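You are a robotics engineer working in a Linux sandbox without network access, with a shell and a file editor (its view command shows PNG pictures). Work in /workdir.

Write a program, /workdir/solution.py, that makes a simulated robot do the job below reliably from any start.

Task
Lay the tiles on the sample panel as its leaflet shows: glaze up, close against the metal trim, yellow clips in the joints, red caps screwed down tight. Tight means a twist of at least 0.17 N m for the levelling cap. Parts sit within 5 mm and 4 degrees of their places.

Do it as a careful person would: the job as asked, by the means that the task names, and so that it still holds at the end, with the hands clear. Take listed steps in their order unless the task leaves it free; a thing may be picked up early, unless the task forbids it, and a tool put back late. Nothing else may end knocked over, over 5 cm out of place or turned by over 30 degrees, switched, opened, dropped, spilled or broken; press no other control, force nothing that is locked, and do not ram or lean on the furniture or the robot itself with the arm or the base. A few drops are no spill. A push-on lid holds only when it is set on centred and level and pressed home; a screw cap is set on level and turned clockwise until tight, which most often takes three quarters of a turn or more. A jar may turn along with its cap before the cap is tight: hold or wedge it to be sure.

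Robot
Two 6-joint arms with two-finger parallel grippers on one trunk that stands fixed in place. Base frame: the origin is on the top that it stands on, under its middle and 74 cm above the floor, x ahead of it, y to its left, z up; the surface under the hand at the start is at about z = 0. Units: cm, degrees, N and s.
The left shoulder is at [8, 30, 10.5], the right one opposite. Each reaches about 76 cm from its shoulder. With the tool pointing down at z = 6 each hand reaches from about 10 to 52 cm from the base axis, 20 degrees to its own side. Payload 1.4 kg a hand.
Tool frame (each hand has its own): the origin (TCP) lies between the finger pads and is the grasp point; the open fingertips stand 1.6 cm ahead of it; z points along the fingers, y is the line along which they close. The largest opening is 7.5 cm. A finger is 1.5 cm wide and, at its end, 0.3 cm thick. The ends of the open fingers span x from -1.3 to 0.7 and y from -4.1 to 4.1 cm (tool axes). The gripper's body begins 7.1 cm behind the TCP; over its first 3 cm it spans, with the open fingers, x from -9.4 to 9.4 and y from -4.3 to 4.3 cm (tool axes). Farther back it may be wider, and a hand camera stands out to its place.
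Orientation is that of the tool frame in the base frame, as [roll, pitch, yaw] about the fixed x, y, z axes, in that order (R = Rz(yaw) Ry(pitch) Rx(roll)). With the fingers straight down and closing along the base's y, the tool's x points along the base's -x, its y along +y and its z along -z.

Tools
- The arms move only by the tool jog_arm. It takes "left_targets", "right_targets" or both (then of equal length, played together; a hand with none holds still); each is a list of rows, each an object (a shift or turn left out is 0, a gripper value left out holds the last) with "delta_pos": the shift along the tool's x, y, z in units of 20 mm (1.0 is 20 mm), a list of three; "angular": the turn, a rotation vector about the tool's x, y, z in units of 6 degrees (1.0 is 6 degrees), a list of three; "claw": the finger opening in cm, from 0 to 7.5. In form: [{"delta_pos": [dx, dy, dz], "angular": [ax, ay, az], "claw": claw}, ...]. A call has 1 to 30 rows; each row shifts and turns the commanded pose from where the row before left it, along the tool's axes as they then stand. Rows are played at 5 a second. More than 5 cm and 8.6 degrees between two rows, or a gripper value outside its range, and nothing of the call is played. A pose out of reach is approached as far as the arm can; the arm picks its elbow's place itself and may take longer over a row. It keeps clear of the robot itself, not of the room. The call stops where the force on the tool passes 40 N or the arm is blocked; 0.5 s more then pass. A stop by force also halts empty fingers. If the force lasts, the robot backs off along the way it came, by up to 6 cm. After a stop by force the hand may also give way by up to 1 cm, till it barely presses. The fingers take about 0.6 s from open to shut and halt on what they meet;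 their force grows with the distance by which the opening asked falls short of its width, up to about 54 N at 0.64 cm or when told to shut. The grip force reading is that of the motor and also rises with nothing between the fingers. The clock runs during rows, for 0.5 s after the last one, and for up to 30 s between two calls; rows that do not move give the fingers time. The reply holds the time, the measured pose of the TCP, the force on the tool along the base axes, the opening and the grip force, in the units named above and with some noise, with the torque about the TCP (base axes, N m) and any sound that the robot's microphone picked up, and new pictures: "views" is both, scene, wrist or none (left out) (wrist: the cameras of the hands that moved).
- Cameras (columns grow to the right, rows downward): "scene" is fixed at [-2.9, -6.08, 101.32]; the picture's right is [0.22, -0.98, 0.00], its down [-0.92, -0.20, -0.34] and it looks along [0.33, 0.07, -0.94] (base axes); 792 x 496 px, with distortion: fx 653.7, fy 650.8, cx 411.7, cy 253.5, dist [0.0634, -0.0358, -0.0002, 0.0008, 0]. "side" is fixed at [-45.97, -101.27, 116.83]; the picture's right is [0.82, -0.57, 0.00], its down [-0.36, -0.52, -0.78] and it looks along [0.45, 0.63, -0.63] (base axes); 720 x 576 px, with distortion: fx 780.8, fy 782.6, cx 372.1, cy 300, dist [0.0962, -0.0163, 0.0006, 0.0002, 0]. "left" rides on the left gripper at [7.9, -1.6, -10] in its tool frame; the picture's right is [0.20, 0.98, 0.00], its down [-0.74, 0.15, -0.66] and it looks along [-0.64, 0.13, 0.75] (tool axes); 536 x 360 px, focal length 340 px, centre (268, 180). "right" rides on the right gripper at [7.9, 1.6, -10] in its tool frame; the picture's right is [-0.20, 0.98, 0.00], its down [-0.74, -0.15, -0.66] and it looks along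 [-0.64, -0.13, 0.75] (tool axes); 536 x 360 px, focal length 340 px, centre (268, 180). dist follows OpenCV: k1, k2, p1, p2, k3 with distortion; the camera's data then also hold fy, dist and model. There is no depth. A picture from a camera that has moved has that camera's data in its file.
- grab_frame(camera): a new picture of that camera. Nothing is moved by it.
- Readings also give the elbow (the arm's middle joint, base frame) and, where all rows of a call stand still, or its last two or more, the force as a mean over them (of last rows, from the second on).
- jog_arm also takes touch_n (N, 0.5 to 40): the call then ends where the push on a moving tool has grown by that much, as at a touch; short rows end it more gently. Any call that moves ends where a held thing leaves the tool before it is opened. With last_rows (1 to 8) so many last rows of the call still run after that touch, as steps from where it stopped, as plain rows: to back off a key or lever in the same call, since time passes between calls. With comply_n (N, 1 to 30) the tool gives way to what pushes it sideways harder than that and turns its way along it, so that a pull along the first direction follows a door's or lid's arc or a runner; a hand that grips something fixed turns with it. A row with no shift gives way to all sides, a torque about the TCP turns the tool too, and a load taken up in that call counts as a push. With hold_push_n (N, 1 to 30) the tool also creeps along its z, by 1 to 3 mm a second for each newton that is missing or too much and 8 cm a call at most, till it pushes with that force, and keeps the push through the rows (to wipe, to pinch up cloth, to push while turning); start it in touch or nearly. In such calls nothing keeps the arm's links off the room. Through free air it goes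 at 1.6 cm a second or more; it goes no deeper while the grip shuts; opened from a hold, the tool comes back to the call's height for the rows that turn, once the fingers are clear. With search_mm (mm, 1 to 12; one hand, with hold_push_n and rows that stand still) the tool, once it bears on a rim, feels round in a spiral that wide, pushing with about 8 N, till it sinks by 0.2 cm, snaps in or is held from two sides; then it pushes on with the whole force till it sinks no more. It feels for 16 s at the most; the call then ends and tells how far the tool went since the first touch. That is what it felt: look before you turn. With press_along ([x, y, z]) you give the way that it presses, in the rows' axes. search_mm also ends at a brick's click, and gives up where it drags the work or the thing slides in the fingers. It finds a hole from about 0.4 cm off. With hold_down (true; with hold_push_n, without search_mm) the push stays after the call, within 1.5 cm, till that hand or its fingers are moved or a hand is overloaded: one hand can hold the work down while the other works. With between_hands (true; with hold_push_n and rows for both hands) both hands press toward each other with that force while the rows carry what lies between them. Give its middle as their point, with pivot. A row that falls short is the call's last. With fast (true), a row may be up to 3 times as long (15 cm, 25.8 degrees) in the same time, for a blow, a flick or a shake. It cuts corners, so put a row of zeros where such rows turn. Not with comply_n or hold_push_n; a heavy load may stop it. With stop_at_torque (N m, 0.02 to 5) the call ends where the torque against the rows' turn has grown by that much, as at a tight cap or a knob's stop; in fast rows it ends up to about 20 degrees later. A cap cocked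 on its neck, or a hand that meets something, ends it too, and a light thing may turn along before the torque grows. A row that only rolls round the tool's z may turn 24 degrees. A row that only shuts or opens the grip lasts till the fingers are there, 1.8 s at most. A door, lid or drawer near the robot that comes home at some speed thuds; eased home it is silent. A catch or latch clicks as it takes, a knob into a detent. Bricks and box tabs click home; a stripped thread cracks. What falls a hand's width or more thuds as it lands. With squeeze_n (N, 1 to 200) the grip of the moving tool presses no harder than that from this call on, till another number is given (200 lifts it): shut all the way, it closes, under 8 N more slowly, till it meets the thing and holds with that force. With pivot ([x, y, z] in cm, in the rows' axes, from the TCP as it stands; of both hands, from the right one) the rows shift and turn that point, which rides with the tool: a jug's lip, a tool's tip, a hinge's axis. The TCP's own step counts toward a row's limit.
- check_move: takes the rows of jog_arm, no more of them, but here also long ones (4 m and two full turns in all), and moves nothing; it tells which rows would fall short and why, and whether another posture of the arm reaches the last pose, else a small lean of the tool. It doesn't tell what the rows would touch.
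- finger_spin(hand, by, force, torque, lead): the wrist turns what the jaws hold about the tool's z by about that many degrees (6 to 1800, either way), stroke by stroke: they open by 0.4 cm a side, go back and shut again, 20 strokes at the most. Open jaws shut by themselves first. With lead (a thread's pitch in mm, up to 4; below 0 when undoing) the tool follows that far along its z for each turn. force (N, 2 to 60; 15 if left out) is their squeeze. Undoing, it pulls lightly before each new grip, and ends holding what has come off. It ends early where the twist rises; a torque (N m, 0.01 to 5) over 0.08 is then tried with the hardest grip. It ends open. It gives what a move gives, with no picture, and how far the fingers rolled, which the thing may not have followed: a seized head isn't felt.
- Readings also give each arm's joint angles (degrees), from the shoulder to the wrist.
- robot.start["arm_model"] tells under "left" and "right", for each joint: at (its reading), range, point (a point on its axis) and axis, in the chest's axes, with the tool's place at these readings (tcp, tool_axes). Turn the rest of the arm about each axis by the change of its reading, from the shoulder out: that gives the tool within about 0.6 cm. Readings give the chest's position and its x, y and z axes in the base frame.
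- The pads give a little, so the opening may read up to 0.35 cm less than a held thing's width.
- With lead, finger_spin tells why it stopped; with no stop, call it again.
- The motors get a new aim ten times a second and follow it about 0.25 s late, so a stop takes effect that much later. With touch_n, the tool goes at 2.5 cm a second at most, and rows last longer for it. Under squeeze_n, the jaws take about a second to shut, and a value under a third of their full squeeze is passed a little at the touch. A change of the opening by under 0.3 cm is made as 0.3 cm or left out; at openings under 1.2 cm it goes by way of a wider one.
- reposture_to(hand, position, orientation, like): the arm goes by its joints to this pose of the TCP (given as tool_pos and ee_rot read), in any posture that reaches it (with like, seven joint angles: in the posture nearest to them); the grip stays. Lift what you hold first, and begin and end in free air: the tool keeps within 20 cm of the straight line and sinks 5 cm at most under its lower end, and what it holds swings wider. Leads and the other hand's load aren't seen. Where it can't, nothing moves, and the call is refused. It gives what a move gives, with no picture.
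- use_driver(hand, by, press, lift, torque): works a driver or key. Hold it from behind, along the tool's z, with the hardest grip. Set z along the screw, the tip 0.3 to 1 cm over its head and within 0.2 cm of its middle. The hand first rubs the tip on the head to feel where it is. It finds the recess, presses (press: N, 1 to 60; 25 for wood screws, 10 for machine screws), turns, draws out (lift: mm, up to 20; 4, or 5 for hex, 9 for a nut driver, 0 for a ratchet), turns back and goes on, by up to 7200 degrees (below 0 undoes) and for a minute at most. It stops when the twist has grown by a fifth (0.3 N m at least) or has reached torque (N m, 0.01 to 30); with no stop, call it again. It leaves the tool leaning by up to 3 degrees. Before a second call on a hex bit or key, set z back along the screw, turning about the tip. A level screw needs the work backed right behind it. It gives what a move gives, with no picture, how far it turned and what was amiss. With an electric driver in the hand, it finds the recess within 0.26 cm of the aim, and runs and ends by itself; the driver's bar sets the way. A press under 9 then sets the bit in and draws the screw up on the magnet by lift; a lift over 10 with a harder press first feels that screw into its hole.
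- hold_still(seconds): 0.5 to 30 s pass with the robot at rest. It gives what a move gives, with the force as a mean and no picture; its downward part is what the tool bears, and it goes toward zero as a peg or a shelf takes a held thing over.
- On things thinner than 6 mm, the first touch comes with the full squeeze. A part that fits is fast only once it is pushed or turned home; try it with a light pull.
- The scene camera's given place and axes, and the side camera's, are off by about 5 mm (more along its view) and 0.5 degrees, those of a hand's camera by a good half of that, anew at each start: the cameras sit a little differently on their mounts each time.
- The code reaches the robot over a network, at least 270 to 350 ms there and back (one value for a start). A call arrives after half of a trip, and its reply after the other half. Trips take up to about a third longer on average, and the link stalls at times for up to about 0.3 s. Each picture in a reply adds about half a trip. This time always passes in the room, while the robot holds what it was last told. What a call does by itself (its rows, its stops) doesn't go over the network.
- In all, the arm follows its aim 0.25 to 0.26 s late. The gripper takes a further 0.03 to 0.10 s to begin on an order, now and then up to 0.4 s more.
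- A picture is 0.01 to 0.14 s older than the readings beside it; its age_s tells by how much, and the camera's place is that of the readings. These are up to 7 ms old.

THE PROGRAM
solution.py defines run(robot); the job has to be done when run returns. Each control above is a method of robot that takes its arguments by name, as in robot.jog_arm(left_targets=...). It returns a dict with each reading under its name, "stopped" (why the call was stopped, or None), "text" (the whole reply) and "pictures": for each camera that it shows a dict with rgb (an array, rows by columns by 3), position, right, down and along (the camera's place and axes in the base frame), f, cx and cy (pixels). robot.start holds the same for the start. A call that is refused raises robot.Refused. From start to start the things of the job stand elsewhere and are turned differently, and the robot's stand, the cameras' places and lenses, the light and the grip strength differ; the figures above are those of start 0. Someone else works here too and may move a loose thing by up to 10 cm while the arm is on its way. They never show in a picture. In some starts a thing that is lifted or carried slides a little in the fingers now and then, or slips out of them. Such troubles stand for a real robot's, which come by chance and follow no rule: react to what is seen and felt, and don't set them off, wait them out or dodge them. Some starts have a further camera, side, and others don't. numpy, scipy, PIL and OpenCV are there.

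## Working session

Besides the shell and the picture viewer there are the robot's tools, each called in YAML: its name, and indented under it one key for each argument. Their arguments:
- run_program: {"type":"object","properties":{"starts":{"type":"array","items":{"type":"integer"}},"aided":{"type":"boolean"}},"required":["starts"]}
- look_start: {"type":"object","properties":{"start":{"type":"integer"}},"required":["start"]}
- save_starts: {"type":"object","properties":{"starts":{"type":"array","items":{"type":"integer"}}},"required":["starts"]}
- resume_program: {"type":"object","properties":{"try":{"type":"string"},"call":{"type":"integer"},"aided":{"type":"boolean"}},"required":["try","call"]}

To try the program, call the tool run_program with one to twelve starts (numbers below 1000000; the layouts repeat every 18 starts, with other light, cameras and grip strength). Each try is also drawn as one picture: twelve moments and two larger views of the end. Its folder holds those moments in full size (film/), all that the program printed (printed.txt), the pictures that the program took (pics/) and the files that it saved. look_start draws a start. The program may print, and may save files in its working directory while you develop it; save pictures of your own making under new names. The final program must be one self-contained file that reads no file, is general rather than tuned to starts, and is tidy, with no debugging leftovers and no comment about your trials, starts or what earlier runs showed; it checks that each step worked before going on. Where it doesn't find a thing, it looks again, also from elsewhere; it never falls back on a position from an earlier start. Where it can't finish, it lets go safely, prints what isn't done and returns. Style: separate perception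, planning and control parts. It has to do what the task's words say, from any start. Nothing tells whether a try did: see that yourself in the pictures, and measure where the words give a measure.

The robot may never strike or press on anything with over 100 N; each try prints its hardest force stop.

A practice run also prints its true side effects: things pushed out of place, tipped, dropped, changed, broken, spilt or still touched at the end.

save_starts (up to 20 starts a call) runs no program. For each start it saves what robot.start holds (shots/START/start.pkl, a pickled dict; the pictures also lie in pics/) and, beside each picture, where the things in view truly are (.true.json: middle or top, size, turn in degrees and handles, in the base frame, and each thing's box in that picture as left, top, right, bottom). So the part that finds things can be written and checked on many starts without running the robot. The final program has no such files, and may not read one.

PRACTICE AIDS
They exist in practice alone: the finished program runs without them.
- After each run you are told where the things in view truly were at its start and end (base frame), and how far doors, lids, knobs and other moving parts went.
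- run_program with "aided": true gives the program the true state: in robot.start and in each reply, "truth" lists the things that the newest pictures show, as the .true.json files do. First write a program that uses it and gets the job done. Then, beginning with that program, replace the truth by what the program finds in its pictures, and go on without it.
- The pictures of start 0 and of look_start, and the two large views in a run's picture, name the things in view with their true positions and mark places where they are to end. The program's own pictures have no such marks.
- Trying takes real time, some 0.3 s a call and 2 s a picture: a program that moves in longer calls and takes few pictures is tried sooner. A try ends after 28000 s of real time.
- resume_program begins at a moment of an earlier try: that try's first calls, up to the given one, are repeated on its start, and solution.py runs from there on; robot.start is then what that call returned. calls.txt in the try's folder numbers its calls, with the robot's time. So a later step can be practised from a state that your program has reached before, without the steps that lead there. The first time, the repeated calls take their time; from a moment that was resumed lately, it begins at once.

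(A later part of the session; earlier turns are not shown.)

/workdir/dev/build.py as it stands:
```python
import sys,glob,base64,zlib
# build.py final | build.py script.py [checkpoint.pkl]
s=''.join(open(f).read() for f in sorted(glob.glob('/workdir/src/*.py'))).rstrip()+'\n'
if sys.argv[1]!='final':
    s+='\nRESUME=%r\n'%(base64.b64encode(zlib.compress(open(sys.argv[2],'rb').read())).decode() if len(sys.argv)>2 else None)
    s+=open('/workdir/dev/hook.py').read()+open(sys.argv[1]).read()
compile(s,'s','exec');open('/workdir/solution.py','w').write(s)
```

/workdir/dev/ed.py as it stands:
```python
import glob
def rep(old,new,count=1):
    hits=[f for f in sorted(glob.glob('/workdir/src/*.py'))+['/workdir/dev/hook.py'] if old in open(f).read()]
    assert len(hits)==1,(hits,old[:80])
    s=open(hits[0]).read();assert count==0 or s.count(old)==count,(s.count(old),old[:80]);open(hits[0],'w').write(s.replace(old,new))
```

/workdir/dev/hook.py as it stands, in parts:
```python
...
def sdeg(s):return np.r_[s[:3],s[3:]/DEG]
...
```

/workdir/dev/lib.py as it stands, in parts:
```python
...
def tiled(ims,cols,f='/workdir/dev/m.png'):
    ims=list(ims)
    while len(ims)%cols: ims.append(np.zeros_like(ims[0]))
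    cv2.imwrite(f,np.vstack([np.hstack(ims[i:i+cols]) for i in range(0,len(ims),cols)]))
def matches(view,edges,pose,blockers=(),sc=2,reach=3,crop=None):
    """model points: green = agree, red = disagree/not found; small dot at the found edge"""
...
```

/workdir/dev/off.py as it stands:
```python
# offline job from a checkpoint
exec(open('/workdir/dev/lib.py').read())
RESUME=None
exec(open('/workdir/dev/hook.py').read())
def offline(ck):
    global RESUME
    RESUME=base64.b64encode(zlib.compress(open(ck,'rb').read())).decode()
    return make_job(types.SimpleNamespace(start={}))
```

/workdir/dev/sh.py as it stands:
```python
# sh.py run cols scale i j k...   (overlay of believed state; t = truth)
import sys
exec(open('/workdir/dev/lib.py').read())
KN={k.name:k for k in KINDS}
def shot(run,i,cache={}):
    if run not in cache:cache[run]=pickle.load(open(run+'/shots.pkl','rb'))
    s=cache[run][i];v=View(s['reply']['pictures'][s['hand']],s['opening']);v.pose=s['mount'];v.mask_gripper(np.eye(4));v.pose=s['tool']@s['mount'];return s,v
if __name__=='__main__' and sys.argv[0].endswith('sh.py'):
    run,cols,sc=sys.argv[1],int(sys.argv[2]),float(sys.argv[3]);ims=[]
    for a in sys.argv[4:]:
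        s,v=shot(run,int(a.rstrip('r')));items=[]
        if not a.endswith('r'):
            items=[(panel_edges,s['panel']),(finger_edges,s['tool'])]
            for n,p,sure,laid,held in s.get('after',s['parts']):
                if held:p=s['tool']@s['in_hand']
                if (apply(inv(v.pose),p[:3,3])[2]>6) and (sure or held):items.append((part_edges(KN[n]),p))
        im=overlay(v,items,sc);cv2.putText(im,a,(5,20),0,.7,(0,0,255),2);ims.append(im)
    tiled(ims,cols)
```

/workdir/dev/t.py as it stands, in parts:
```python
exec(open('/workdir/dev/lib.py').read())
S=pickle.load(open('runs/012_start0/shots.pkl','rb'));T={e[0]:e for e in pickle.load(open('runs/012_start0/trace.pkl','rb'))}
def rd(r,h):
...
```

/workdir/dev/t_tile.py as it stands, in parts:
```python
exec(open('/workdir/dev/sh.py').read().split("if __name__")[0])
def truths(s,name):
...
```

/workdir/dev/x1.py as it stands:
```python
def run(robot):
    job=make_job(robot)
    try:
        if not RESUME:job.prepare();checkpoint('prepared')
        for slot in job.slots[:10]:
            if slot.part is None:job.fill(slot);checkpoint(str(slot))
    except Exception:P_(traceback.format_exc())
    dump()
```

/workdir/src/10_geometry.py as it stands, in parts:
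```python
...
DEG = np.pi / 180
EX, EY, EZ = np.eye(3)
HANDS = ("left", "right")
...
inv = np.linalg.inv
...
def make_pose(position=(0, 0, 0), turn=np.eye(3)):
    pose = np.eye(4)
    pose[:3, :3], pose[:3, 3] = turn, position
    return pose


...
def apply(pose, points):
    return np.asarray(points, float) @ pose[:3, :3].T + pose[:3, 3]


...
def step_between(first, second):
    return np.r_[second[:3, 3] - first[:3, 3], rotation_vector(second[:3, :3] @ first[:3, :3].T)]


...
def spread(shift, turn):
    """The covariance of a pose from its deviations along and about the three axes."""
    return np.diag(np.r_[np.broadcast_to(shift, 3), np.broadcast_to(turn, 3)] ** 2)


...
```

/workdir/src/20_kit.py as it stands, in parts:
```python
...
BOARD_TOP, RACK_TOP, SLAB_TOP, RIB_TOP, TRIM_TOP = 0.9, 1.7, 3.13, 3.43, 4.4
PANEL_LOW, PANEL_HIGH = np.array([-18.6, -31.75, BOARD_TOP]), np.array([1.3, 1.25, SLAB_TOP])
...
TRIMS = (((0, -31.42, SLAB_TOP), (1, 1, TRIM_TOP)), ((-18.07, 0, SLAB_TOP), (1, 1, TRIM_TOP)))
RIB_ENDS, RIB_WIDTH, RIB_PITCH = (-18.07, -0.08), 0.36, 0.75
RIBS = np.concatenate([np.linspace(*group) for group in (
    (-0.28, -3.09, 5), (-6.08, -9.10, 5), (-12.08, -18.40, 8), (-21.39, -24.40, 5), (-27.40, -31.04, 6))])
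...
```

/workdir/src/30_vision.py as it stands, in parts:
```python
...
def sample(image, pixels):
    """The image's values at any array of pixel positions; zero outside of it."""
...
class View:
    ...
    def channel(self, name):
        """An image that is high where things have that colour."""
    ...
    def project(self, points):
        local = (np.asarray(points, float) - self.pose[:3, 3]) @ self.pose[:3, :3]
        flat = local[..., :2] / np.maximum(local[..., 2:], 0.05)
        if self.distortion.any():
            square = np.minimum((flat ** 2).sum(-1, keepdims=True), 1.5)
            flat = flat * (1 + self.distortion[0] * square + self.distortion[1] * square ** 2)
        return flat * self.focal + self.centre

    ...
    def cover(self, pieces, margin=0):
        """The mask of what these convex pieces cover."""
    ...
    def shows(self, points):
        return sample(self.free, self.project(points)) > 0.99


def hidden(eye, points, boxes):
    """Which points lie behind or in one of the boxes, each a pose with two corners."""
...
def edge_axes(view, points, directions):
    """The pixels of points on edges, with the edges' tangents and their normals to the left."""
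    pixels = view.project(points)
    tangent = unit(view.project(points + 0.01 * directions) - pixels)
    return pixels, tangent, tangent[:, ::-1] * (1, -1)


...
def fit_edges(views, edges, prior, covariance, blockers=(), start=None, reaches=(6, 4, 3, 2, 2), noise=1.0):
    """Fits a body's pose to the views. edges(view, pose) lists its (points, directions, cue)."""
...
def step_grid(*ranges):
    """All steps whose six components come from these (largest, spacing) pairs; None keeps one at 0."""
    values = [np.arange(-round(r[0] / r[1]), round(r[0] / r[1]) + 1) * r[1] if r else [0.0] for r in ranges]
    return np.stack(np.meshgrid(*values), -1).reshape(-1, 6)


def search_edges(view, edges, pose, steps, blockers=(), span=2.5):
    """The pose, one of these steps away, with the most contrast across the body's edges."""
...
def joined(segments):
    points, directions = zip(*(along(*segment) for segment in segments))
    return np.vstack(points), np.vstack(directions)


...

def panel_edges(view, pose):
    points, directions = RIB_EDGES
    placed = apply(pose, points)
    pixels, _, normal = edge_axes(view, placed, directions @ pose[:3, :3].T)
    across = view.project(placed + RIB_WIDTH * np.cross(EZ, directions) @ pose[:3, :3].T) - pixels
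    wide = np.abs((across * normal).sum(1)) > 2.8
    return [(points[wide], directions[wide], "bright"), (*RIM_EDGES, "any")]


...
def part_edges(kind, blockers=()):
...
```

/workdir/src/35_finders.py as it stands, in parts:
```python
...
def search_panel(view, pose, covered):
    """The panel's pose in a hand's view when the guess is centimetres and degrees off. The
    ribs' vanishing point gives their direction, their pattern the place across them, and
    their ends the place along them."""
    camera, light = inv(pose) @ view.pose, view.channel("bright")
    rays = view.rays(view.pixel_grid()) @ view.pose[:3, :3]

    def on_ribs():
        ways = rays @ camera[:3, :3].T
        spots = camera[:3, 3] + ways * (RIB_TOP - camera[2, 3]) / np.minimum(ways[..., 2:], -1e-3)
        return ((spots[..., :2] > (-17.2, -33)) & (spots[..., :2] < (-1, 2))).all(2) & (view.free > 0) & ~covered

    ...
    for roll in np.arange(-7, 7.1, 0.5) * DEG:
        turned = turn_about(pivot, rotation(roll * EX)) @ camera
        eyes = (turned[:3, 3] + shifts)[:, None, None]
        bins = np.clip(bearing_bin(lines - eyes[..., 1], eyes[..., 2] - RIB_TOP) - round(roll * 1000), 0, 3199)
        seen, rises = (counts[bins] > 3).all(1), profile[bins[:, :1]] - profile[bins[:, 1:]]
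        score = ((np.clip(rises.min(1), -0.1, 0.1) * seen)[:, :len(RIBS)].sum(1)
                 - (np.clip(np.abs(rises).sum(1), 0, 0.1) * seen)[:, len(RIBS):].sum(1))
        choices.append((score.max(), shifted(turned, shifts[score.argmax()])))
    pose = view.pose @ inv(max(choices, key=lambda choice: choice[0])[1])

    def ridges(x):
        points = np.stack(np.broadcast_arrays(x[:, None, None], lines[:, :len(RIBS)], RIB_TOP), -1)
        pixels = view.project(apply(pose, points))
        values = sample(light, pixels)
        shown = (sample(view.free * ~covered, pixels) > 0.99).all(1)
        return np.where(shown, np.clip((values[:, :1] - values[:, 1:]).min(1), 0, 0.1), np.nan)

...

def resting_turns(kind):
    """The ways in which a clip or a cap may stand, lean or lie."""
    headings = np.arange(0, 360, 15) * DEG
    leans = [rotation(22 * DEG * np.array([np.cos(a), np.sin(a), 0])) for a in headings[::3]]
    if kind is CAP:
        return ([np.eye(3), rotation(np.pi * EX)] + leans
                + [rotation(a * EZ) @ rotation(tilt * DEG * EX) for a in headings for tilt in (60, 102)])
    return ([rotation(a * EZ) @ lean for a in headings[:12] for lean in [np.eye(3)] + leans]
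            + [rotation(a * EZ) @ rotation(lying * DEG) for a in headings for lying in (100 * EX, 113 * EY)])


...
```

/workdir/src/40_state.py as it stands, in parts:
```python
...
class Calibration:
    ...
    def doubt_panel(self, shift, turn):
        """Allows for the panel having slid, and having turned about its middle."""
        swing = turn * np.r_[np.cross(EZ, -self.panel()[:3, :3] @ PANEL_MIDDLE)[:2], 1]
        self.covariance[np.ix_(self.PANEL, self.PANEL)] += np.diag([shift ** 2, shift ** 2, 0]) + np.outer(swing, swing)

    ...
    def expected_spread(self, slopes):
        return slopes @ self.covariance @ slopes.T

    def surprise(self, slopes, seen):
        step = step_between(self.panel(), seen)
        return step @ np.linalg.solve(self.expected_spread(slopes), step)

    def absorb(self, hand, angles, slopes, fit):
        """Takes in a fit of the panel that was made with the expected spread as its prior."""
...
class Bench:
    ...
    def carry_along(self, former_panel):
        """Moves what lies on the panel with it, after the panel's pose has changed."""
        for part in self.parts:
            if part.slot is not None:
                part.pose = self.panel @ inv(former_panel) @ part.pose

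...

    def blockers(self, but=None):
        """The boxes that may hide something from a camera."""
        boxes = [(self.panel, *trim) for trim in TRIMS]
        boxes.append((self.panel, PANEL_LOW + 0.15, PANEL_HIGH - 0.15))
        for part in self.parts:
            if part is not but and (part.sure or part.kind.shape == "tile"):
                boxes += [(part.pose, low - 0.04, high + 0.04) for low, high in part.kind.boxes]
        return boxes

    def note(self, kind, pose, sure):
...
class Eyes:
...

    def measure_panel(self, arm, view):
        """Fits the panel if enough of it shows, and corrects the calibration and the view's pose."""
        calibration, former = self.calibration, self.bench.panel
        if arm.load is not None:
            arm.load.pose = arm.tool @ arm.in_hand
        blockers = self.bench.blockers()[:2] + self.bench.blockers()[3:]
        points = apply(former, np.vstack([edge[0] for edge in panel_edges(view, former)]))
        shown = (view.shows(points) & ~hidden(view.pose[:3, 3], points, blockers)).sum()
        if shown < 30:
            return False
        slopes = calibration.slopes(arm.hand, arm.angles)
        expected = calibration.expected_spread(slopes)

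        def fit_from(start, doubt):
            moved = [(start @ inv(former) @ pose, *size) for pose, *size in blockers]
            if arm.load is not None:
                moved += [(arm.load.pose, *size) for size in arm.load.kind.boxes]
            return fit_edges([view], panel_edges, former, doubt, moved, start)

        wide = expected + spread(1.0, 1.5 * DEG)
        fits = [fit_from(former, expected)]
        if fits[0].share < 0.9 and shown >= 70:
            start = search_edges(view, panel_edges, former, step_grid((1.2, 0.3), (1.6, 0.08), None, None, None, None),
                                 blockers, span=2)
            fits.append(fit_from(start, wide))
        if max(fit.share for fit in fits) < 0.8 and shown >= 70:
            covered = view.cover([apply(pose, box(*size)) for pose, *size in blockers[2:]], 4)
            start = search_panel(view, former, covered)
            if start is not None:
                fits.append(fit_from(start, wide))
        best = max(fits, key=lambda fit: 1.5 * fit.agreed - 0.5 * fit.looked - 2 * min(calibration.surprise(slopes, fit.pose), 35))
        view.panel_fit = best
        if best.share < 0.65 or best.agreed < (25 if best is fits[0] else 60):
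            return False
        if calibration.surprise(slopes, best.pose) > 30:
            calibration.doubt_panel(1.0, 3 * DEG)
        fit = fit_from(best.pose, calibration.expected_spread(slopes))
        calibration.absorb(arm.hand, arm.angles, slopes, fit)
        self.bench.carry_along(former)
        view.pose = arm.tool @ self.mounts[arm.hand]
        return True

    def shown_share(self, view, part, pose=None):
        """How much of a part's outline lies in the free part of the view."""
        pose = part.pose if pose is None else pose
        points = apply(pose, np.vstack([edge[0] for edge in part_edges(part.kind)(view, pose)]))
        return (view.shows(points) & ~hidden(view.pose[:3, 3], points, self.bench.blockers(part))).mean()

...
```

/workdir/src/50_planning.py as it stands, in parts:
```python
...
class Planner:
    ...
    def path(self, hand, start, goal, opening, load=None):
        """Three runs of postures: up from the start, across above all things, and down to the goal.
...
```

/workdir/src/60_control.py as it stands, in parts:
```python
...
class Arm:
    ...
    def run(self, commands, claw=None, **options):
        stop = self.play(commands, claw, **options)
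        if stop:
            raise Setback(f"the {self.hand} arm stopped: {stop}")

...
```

```bash
cd /workdir && for r in 014_start0 014_start1 013_start1; do echo $r; python dev/tr.py runs/$r 19 24 | cut -c1-230; done; tail -5 runs/014_start3/log.txt | cut -c1-200; ls runs/014_start0 runs/014_start0/film
```

```text
014_start0
19 jog_ar l 5   t 52.9 [29.83, 37.6, 4.77] [-177.8, -0.1, -87.9] lag [ 0.    0.06 -0.1 ] [-0.3  0.2  0.1] F [0.4, 0.1, -0.2] T [0.03, 0.02, -0.06] w 7.18 0.1 
20 jog_ar l 4   t 54.6 [29.78, 37.64, 3.4] [-178.1, -0.4, -87.8] lag [-0.01  0.02 -0.06] [-0.3  0.1 -0.2] F [-0.4, -0.5, 0.1] T [0.0, 0.04, -0.02] w 7.18 0.1 
21 jog_ar l 1  0.0 t 56.4 [29.77, 37.62, 3.41] [-178.1, -0.7, -87.8] lag [ 0.    0.04 -0.07] [ 0.   0.1 -0.2] F [0.6, 0.4, 0.3] T [0.05, -0.06, -0.02] w 4.95 53.5 
22 jog_ar l 4   t 58.0 [29.65, 37.53, 4.33] [-178.6, -0.9, -87.9] lag [0.13 0.13 0.51] [ 0.2 -0.4 -0.1] F [1.4, -0.8, -2.3] T [0.02, -0.04, 0.01] w 4.95 53.9 
23 jog_ar l 30   t 63.3 [40.52, 23.58, 7.64] [179.9, 2.7, 129.4] lag [ 2.65 -7.13 -0.94] [  0.9  -0.5 -37.6] F [1.0, -1.0, 0.2] T [0.06, 0.0, 0.01] w 0.0 36.7 stopped in row 23 (left hand): the held thing left the tool; the comman
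014_start1
19 jog_ar l 7   t 53.1 [37.87, 38.11, 5.12] [-175.2, 2.0, -89.3] lag [-0.13 -0.07 -0.31] [-0.2  0.3 -0.2] F [0.4, 0.2, -0.1] T [0.0, 0.0, 0.02] w 7.15 0.1 
20 jog_ar l 4   t 54.7 [37.82, 38.01, 3.64] [-175.1, 1.8, -89.6] lag [-0.09 -0.02 -0.26] [-0.1  0.5 -0.2] F [-0.7, -0.6, 0.3] T [0.02, -0.02, -0.01] w 7.15 0.1 
21 jog_ar l 1  0.0 t 56.5 [37.79, 37.95, 3.57] [-175.3, 1.7, -89.7] lag [-0.06  0.04 -0.19] [-0.   0.3 -0.1] F [0.5, -0.6, 0.3] T [0.07, 0.07, -0.02] w 4.95 58.7 
22 jog_ar l 4   t 58.1 [37.62, 37.89, 4.35] [-176.3, 1.4, -89.7] lag [0.1  0.1  0.53] [ 0.3 -0.7 -0.1] F [-0.2, 0.6, -2.1] T [-0.02, -0.04, -0.02] w 4.95 59.1 
23 jog_ar l 30   t 59.8 [37.85, 36.15, 7.03] [-175.9, 2.5, -104.5] lag [  5.44 -20.53   0.07] [  12.3   -1.8 -164.4] F [-1.7, -0.3, -0.3] T [-0.01, -0.03, 0.0] w 0.0 40.8 stopped in row 4 (left hand): the held thing left the tool;
013_start1
19 jog_ar l 4   t 52.5 [37.94, 37.91, 6.99] [-175.5, 1.9, -89.4] lag [-0.13  0.05  0.21] [ 0.1 -0.3 -0.1] F [-0.4, 0.1, -0.4] T [-0.01, 0.0, 0.0] w 7.15 0.1 
20 grab_frame {'camera': 'left'}
21 jog_ar l 5   t 54.9 [37.82, 38.08, 5.34] [-174.8, 2.1, -89.3] lag [-0.07 -0.04 -0.29] [ 0.   0.3 -0.4] F [-0.4, 0.0, 0.5] T [-0.01, 0.05, 0.01] w 7.15 0.1 
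22 jog_ar l 4   t 56.7 [37.81, 38.03, 3.81] [-174.9, 2.3, -89.7] lag [-0.07 -0.04 -0.37] [-0.2  0.6 -0.3] F [-0.7, -0.7, 0.8] T [-0.01, 0.0, -0.01] w 7.15 0.0 
23 jog_ar l 1  0.0 t 58.4 [37.8, 37.98, 3.66] [-175.1, 2.2, -89.8] lag [-0.06  0.01 -0.22] [-0.1  0.4 -0.3] F [-0.4, -0.3, 1.3] T [-0.03, 0.02, -0.02] w 4.95 59.2 
24 jog_ar l 4   t 60.1 [37.43, 37.93, 4.43] [-176.3, 1.8, -89.8] lag [0.3  0.06 0.52] [ 0.3 -0.8 -0.3] F [0.5, -1.1, -1.3] T [-0.01, -0.01, 0.05] w 4.95 59.2 
[72 147] look#15 r panel 268/296 corr [0.01 -0.02 -0.01 -0.07 0.07 -0.02]
[72 147] locate white tile sd [0.02 0.02] 58/60 d [-0.06 -0.] est-true [0.01 0.13 -0.02] true [-2.6 -23.8 3.9] yaw -90 tilt 0 ERR [-0.06 -0.84] 0.5
[74 152] look#16 r panel 34/48 corr [-0.21 -0.03 0.03 0.18 -0.03 -0.08]
[74 152] locate white tile sd [inf inf] 14/44 d [0.24 -0.5] est-true [0.25 -0.36 -0.02] true [-2.6 -23.8 3.9] yaw -90 tilt 0 ERR [-0.06 -0.84] 0.5
[74 152] Traceback (most recent call last): File "solution.py", line 2016, in run if slot.part is None:job.fill(slot);checkpoint(str(slot)) ~~~~~~~~^^^^^^ File "solution.py", line 1917, in fill self.l
runs/014_start0:
calls.txt
ck_016.pkl
film
film.png
log.txt
pics
printed.txt
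shots.pkl
solution.py
trace.pkl

runs/014_start0/film:
00_0s.png
01_5s.png
02_9s.png
03_19s.png
04_27s.png
05_33s.png
06_42s.png
07_47s.png
08_53s.png
09_58s.png
10_63s.png
11_63s.png
```

View /workdir/runs/014_start0/film.png

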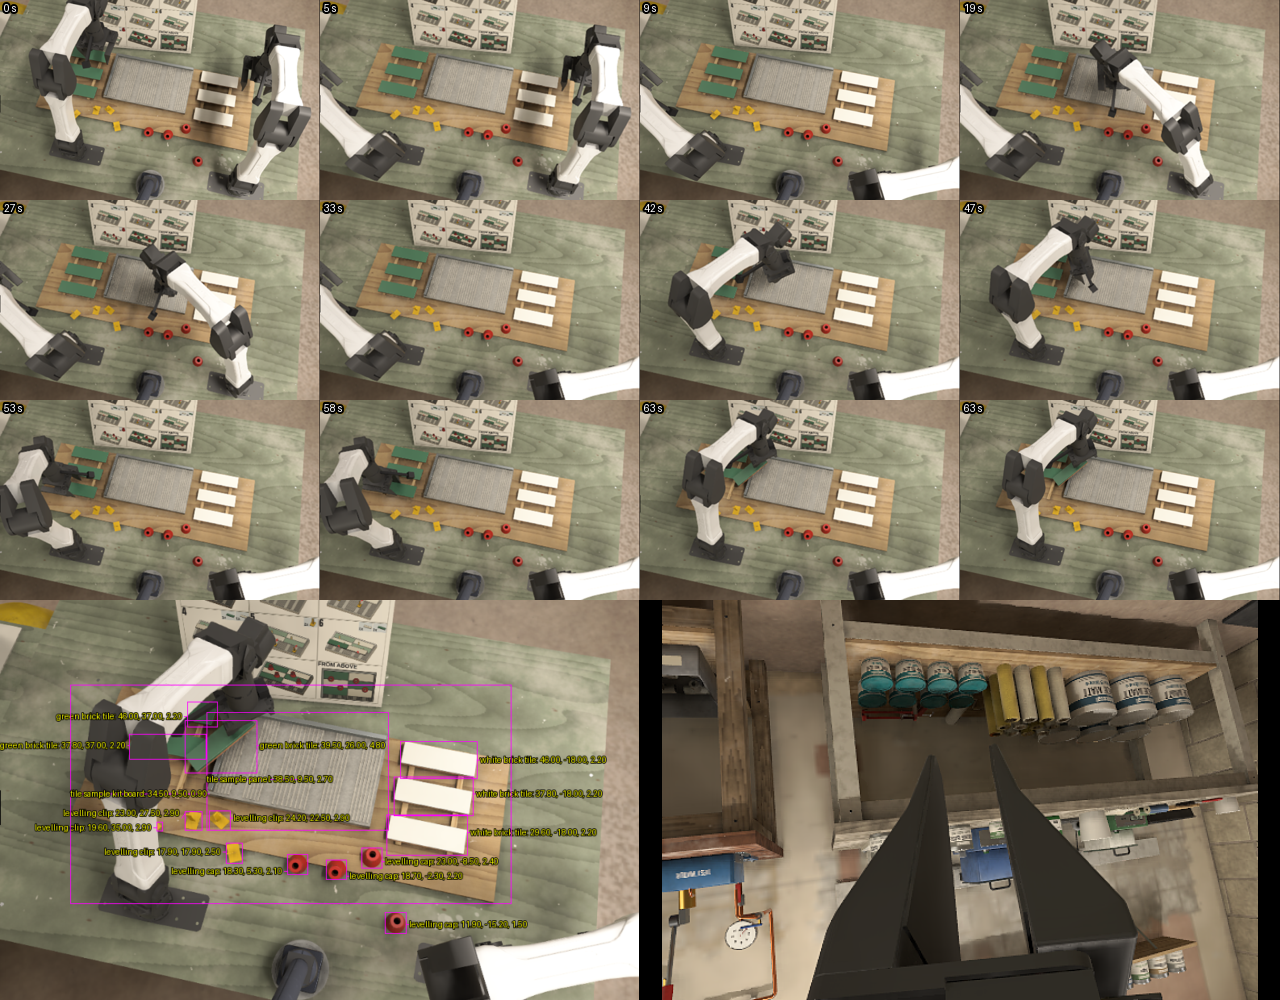

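```bash
cd /workdir && cat > dev/mt.py <<'E'
# mt.py cols scale run:shot[:p] ...  edge matches of laid parts (and panel with :p), of loose sure parts with :l
import sys
exec(open('/workdir/dev/sh.py').read().split("if __name__")[0])
ims=[]
for a in sys.argv[3:]:
    a=a.split(':');s,v=shot('runs/'+a[0],int(a[1]));mode=a[2] if len(a)>2 else ''
    parts=[(KN[n],s['tool']@s['in_hand'] if h else p,laid,h,su) for n,p,su,laid,h in s.get('after',s['parts'])];parts=[q for q in parts if q[2] or q[3] or ('l' in mode and q[4])]
    def bl(but):return [(s['panel'],*t) for t in TRIMS]+[(q[1],lo-.04,hi+.04) for q in parts if q is not but for lo,hi in q[0].boxes]
    def edges(view,_):
        out=[]
        for q in parts+([None] if 'p' in mode else []):
            pose=s['panel'] if q is None else q[1];b=bl(q)
            if apply(inv(v.pose),pose[:3,3])[2]<5 and q is not None:continue
            for P,D,c in (panel_edges if q is None else part_edges(q[0],b))(view,pose):
                W=apply(pose,P);k=~hidden(view.pose[:3,3],W,b);out.append((W[k],(D@pose[:3,:3].T)[k],c))
        return out
    im=matches(v,edges,np.eye(4),(),float(sys.argv[2]));cv2.putText(im,':'.join(a),(5,20),0,.6,(0,0,255),2);ims.append(im)
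tiled(ims,int(sys.argv[1]))
E
python dev/mt.py 1 2.5 014_start3:16:p
```

```text
(no output)
```

View /workdir/dev/m.png

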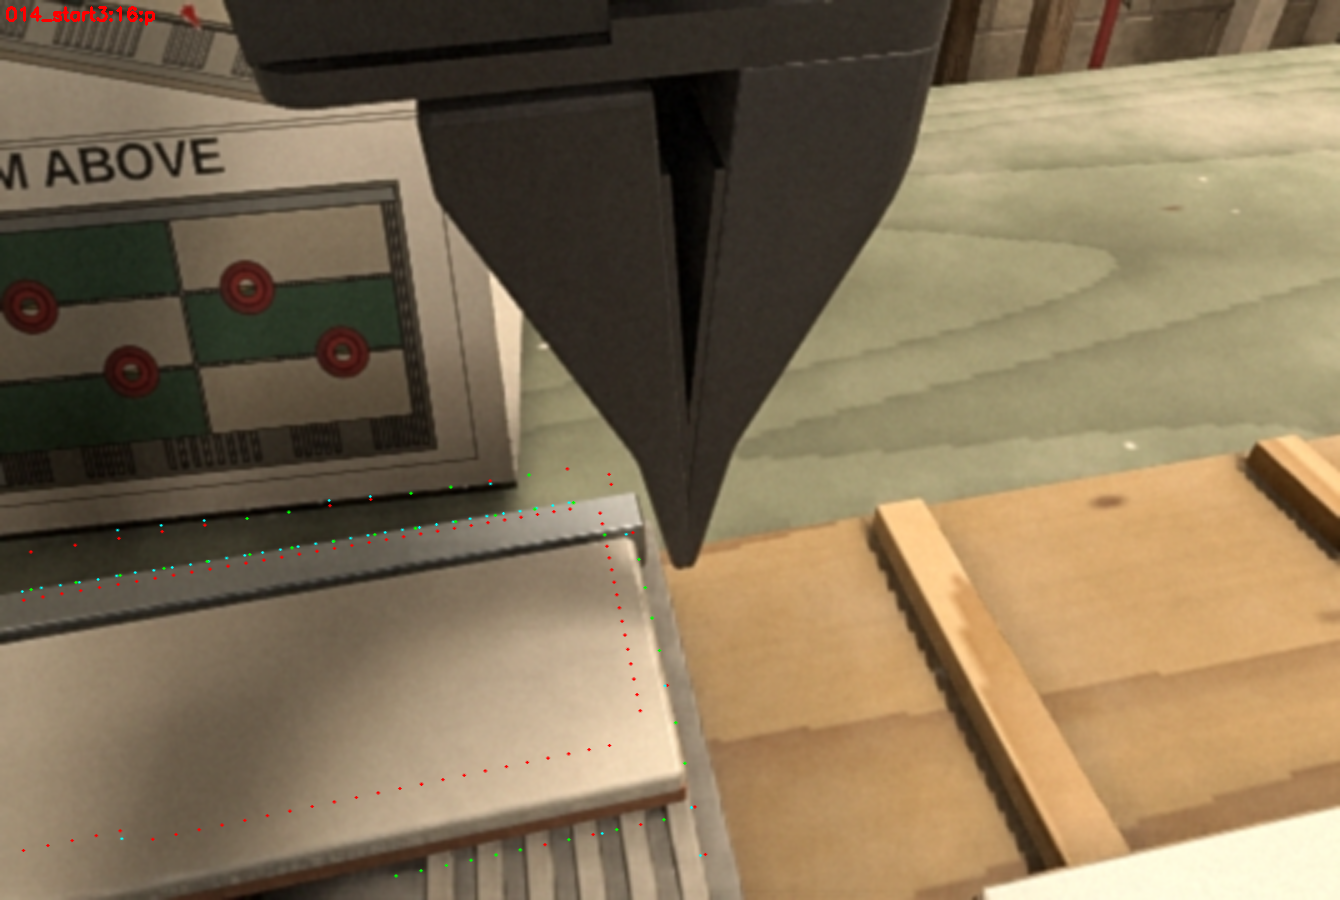

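```bash
cd /workdir && grep "look#.* r" runs/014_start3/log.txt | cut -c1-120; python - <<'E'
exec(open('/workdir/dev/off.py').read())
for r in('014_start3','014_start0','014_start1'):
  job=offline(sorted(glob.glob('runs/%s/ck_*'%r))[-1]);c=job.bench.calibration
  for h in HANDS:
    a=c.state[c.ARM[h]];sd=np.sqrt(np.diag(c.covariance))[c.ARM[h]]
    print(r,h,'off',a[:6]/DEG,'base',a[12:15],'wrist',sdeg(a[15:21]),'mount',sdeg(step_between(job.eyes.given_mounts[h],job.eyes.mounts[h])))
  print('sd',sd[:6]/DEG)
S=pickle.load(open('runs/014_start3/shots.pkl','rb'))
for i,s in enumerate(S):
    if s['hand']=='right':print(i,s['angles']/DEG)
E
python dev/mt.py 3 1 014_start3:0:p 014_start3:1:p 014_start3:2:p 014_start3:13:p 014_start3:14:p 014_start3:15:p
```

```text
[5 18] look#0 r panel 609/639 corr [-0.54 -0.25 -0.21 -2.97 0.5 4.06]
[7 22] look#1 r panel 439/451 corr [0.89 0.13 0.04 0.08 -0.52 0.22]
[9 26] look#2 r panel 408/453 corr [-0.13 -0.25 0. 0.17 -0.18 -0.21]
[52 115] look#12 r panel 34/50 corr [0.29 0.02 0.03 0.29 0.32 -0.05]
[58 126] look#13 r panel 141/167 corr [0.11 -0.18 0.04 -0.3 0.05 0.25] | held 62/64 d [-0.35 -0.01 -0.06 0.58 -0.08 0.23
[66 137] look#14 r panel 275/301 corr [-0.01 -0.09 -0.06 -0.22 0.02 -0.16]
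[72 147] look#15 r panel 268/296 corr [0.01 -0.02 -0.01 -0.07 0.07 -0.02]
[74 152] look#16 r panel 34/48 corr [-0.21 -0.03 0.03 0.18 -0.03 -0.08]
014_start3 left off [-0.19 -0.36 -0.12 -2.73  1.75  0.58] base [-1.37 -0.17 -0.03] wrist [-0.09 -0.04  0.08  0.09  0.12 -0.  ] mount [-0.29  0.28  0.38 -0.01 -0.15 -0.07]
014_start3 right off [ 0.01  0.15  0.34  1.17  0.5  -4.71] base [-0.01  1.    0.07] wrist [ 0.09 -0.48 -0.04  0.1   0.2   0.04] mount [ 0.04 -0.04  0.21 -0.18  0.06 -0.29]
sd [0.56 0.42 0.53 0.55 0.25 0.71]
014_start0 left off [-0.07 -0.06  0.12  1.51  1.33 -1.35] base [ 0.84  0.05 -0.04] wrist [-0.06  0.03  0.07  0.02  0.19  0.02] mount [ 0.21 -0.05 -0.2  -0.27 -0.23  0.24]
014_start0 right off [ 0.12 -0.2  -0.18 -2.1  -0.3  -0.81] base [-0.35  0.86 -0.1 ] wrist [-0.02 -0.24  0.08  0.08 -0.25  0.05] mount [ 0.35 -0.23 -0.04 -0.09 -0.04 -0.02]
sd [0.56 0.42 0.51 0.54 0.24 0.66]
014_start1 left off [-0.23  0.29  0.35  4.28  0.2  -0.46] base [ 1.81 -0.45 -0.06] wrist [-0.05  0.04  0.06  0.06  0.31 -0.  ] mount [ 0.12 -0.09 -0.19  0.11 -0.21 -0.12]
014_start1 right off [ 0.26 -0.22 -0.15 -1.84  0.77 -1.17] base [-0.72  0.17 -0.1 ] wrist [-0.01 -0.21  0.07  0.14 -0.44  0.04] mount [ 0.09 -0.16 -0.18 -0.16 -0.08  0.06]
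sd [0.56 0.42 0.52 0.54 0.24 0.66]
0 [52.  32.5 63.1 71.7 98.7 36. ]
1 [48.  39.5 51.4 71.7 86.4 -8. ]
2 [ 51.3  29.7  67.9  74.6 103.2  70.7]
12 [ 13.4  29.1  78.9  66.4  73.9 -71.1]
13 [ 39.   46.4  51.8  70.5  77.  -45.9]
14 [ 44.   45.4  51.5  75.5  83.4 -41.4]
15 [ 43.1  49.2  44.8  79.   83.3 -42. ]
16 [29.  43.9 53.9 73.4 92.9 32.9]
```

View /workdir/dev/m.png

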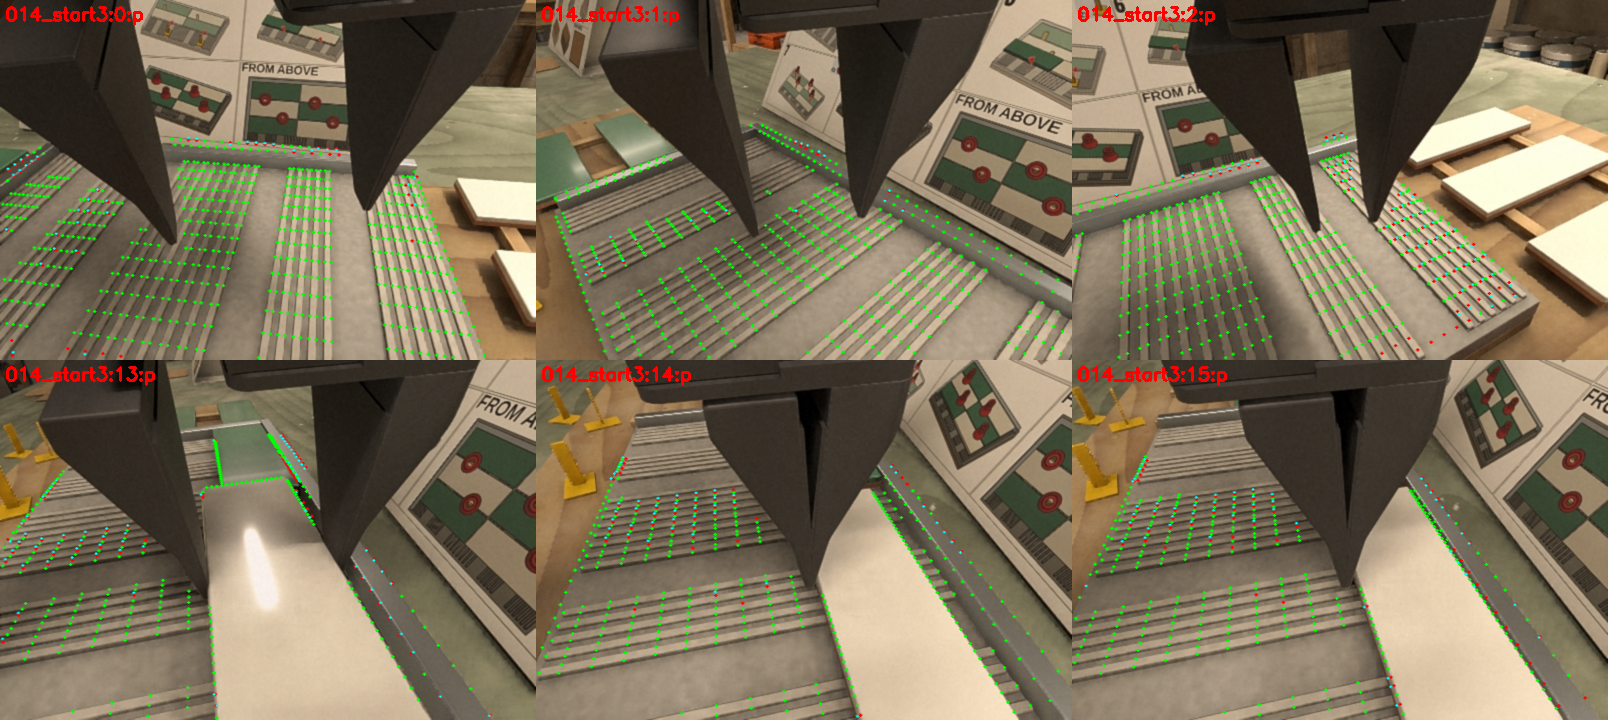

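```bash
cd /workdir && cat > dev/t_slide.py <<'E'
exec(open('/workdir/dev/sh.py').read().split("if __name__")[0])
CROSS=joined([((x,-.5,z),(x,-31,z),40) for x,z in((0,TRIM_TOP),(1,TRIM_TOP),(0,SLAB_TOP),(PANEL_LOW[0],SLAB_TOP),(PANEL_LOW[0],BOARD_TOP))])[0]
def sc(view,pose,bl,slides):
    light=view.channel('bright');eye=view.pose[:3,3]
    def look(points):
        px=view.project(apply(pose,points+slides.reshape((-1,)+(1,)*points.ndim)*EX));return sample(light,px),sample(view.free,px)>.99
    out=[]
    for end,inward in zip(RIB_ENDS,(.25,-.25)):
        P=np.stack(np.broadcast_arrays(end+np.array([inward,-inward])[:,None,None],RIBS+np.array([0,-.5,.5])[:,None]*RIB_PITCH,RIB_TOP),-1)
        v,f=look(P);r=np.clip((v[:,:,:1]-v[:,:,1:]).min(2),0,.1);ok=f.all((1,2))&~hidden(eye,apply(pose,P[0,0]),bl)
        out.append(((r[:,0]-r[:,1])*ok).sum(1)*10)
    P=CROSS[~hidden(eye,apply(pose,CROSS+.02*EZ-.02*EX),bl)];W=apply(pose,P)
    n=edge_axes(view,W,pose[:3,1])[2];px=view.project(W+slides[:,None,None]*pose[:3,0])
    a,b=px+1.3*n,px-1.3*n;out.append((np.minimum(np.abs(sample(light,a)-sample(light,b)),.12)*(sample(view.free,a)*sample(view.free,b)>.99)).sum(1)/.12*.5)
    return out
ims=[];sl=np.arange(-2.5,2.5,.04)
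for run,L in(('014_start3',[0,1,2,3,4,5,7,8,10,12,14,16]),('013_start1',range(6)),('012_start0',[0,1,2,3,4,5,10,19,23,33,37,41])):
  for i in L:
    s,v=shot('runs/'+run,i);P=s['panel'];bl=[(P,*t) for t in TRIMS]+[(P,PANEL_LOW+.15,PANEL_HIGH-.15)]+[(s['tool']@s['in_hand'] if h else p,lo-.04,hi+.04) for n,p,su,la,h in s['after'] if la or h for lo,hi in KN[n].boxes]
    o=sc(v,P,bl,sl);im=np.full((170,300,3),255,np.uint8);cv2.line(im,(150,0),(150,170),(180,180,180))
    for y,c in zip(o+[sum(o)],((0,0,255),(0,160,0),(255,0,0),(0,0,0))):cv2.polylines(im,[np.c_[150+sl*60,150-y*2].astype(np.int32)],0,c,1,cv2.LINE_AA)
    cv2.putText(im,'%s #%d %s best %.2f'%(run[-6:],i,s['hand'][0],sl[gaussian_filter1d(sum(o),1.5).argmax()]),(3,12),0,.45,(0,0,0));im[:,-1]=0;ims.append(im)
tiled(ims,6)
E
python dev/t_slide.py
```

```text
(no output)
```

View /workdir/dev/m.png

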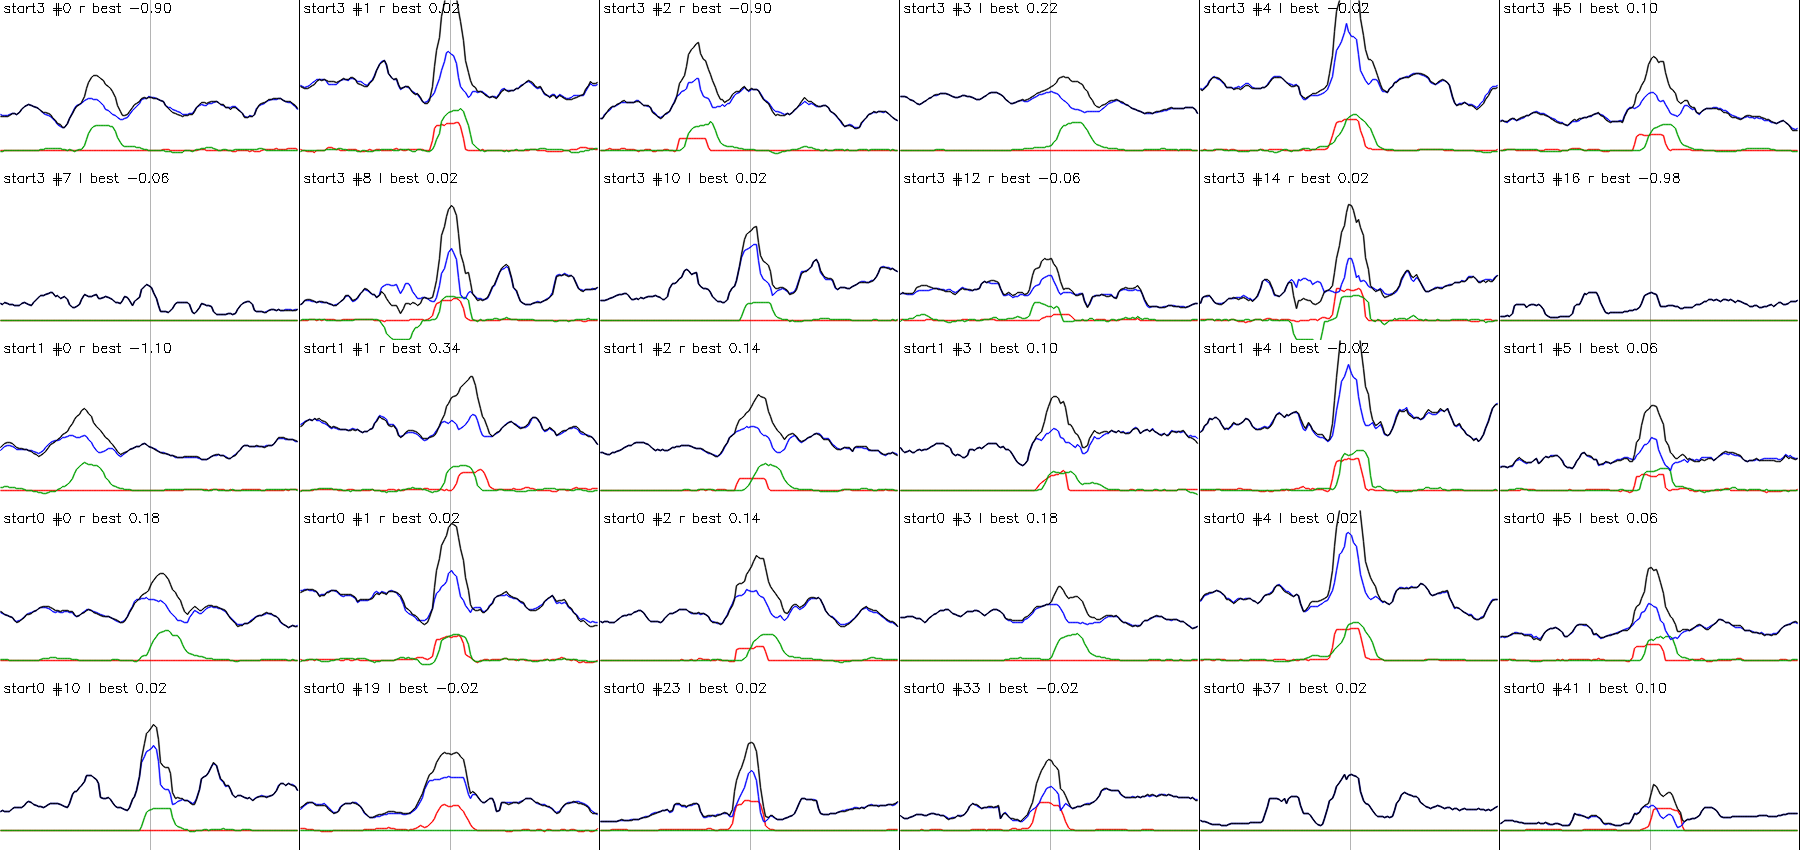

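```bash
cd /workdir && python - <<'E'
import sys;sys.path.insert(0,'/workdir/dev')
from ed import rep
s=open('/workdir/src/35_finders.py').read()
a=s.index("    pose = view.pose @ inv(max(choices");b=s.index("def resting_turns")
s=s[:a]+'''    return view.pose @ inv(max(choices, key=lambda choice: choice[0])[1])


def slide_scores(view, pose, slides, blockers):
    """How well the ribs' ends and the rims across the ribs show with the panel slid along its ribs."""
    light, eye, score = view.channel("bright"), view.pose[:3, 3], np.zeros(len(slides))
    for end, inward in zip(RIB_ENDS, (0.25, -0.25)):
        inside_out, beside = end + np.array([inward, -inward]), np.array([0, -0.5, 0.5]) * RIB_PITCH
        points = np.stack(np.broadcast_arrays(inside_out[:, None, None], RIBS + beside[:, None], RIB_TOP), -1)
        pixels = view.project(apply(pose, points + slides[:, None, None, None, None] * EX))
        values = sample(light, pixels)
        ridges = np.clip((values[:, :, :1] - values[:, :, 1:]).min(2), 0, 0.1)
        shown = (sample(view.free, pixels) > 0.99).all((1, 2)) & ~hidden(eye, apply(pose, points[0, 0]), blockers)
        score += 10 * ((ridges[:, 0] - ridges[:, 1]) * shown).sum(1)
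    rims = apply(pose, CROSS_RIMS[~hidden(eye, apply(pose, CROSS_RIMS + (-0.02, 0, 0.02)), blockers)])
    if len(rims):
        normals = edge_axes(view, rims, pose[:3, 1])[2]
        pixels = view.project(rims + slides[:, None, None] * pose[:3, 0])
        first, second = pixels + 1.3 * normals, pixels - 1.3 * normals
        shown = sample(view.free, first) * sample(view.free, second) > 0.99
        score += 4 * (np.minimum(np.abs(sample(light, first) - sample(light, second)), 0.12) * shown).sum(1)
    return gaussian_filter1d(score, 1.5)


'''+s[b:]
s=s.replace('''ribs' vanishing point gives their direction, their pattern the place across them, and
    their ends the place along them."""''','''ribs' vanishing point gives their direction, and their pattern the place across them."""''')
open('/workdir/src/35_finders.py','w').write(s)
rep('''

def panel_edges(view, pose):''','''CROSS_RIMS = joined([((x, -0.5, z), (x, -31, z), 40) for x, z in (
    (0, TRIM_TOP), (1, TRIM_TOP), (0, SLAB_TOP), (PANEL_LOW[0], SLAB_TOP), (PANEL_LOW[0], BOARD_TOP))])[0]


def panel_edges(view, pose):''')
s=open('/workdir/src/40_state.py').read()
a=s.index("    def measure_panel(");b=s.index("    def shown_share(")
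s=s[:a]+'''    def measure_panel(self, arm, view):
        """Fits the panel if enough of it shows, and corrects the calibration and the view's pose."""
        calibration, former = self.calibration, self.bench.panel
        if arm.load is not None:
            arm.load.pose = arm.tool @ arm.in_hand
        points = apply(former, np.vstack([edge[0] for edge in panel_edges(view, former)]))
        shown = (view.shows(points) & ~hidden(view.pose[:3, 3], points, self.bench.blockers())).sum()
        if shown < 30:
            return False
        slopes = calibration.slopes(arm.hand, arm.angles)
        expected = calibration.expected_spread(slopes)
        wide = expected + spread(1.0, 1.5 * DEG)

        def fit_from(start, doubt):
            return fit_edges([view], panel_edges, former, doubt, self.bench.blockers(panel=start), start)

        def merit(fit):
            return 3 * fit.agreed - 2 * fit.looked - 2 * min(calibration.surprise(slopes, fit.pose), 35)

        fits = [fit_from(former, expected)]
        if fits[0].share < 0.9 and shown >= 70:
            steps = step_grid((1.2, 0.3), (1.6, 0.08), None, None, None, None)
            fits.append(fit_from(search_edges(view, panel_edges, former, steps, self.bench.blockers(), span=2), wide))
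        if max(fit.share for fit in fits) < 0.8 and shown >= 70:
            parts = [apply(part.pose, piece) for part in self.bench.parts if not part.loose for piece in part.kind.pieces]
            start = search_panel(view, former, view.cover(parts, 4))
            fits += [] if start is None else [fit_from(start, wide)]
        best, slides, along_ribs = max(fits, key=merit), np.arange(-3.5, 3.5, 0.04), former[:3, 0]
        offsets = slides + (best.pose - former)[:3, 3] @ along_ribs
        scores = slide_scores(view, best.pose, slides, self.bench.blockers(panel=best.pose))
        slide = slides[np.argmax(scores - np.minimum(offsets ** 2 / (along_ribs @ expected[:3, :3] @ along_ribs), 16))]
        if abs(slide) > 0.25:
            best = fit_from(best.pose @ make_pose(slide * EX), wide)
        view.panel_fit = best
        if best.share < (0.65 if best.agreed > 80 else 0.8) or best.agreed < (25 if best is fits[0] else 60):
            return False
        if calibration.surprise(slopes, best.pose) > 30:
            calibration.doubt_panel(1.0, 3 * DEG)
        calibration.absorb(arm.hand, arm.angles, slopes, fit_from(best.pose, calibration.expected_spread(slopes)))
        self.bench.carry_along(former)
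        view.pose = arm.tool @ self.mounts[arm.hand]
        return True

'''+s[b:]
open('/workdir/src/40_state.py','w').write(s)
rep('''    def blockers(self, but=None):
        """The boxes that may hide something from a camera."""
        boxes = [(self.panel, *trim) for trim in TRIMS]
        boxes.append((self.panel, PANEL_LOW + 0.15, PANEL_HIGH - 0.15))
        for part in self.parts:
            if part is not but and (part.sure or part.kind.shape == "tile"):
                boxes += [(part.pose, low - 0.04, high + 0.04) for low, high in part.kind.boxes]
        return boxes
''','''    def blockers(self, but=None, panel=None):
        """The boxes that may hide something from a camera, if need be with the panel at another pose."""
        move = np.eye(4) if panel is None else panel @ inv(self.panel)
        boxes = [(move @ self.panel, *size) for size in (*TRIMS, (PANEL_LOW + 0.15, PANEL_HIGH - 0.15))]
        for part in self.parts:
            if part is not but and (part.sure or part.kind.shape == "tile"):
                pose = part.pose if part.held else move @ part.pose
                boxes += [(pose, low - 0.04, high + 0.04) for low, high in part.kind.boxes]
        return boxes
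''')
E
python dev/build.py dev/x1.py
```

```text
(no output)
```

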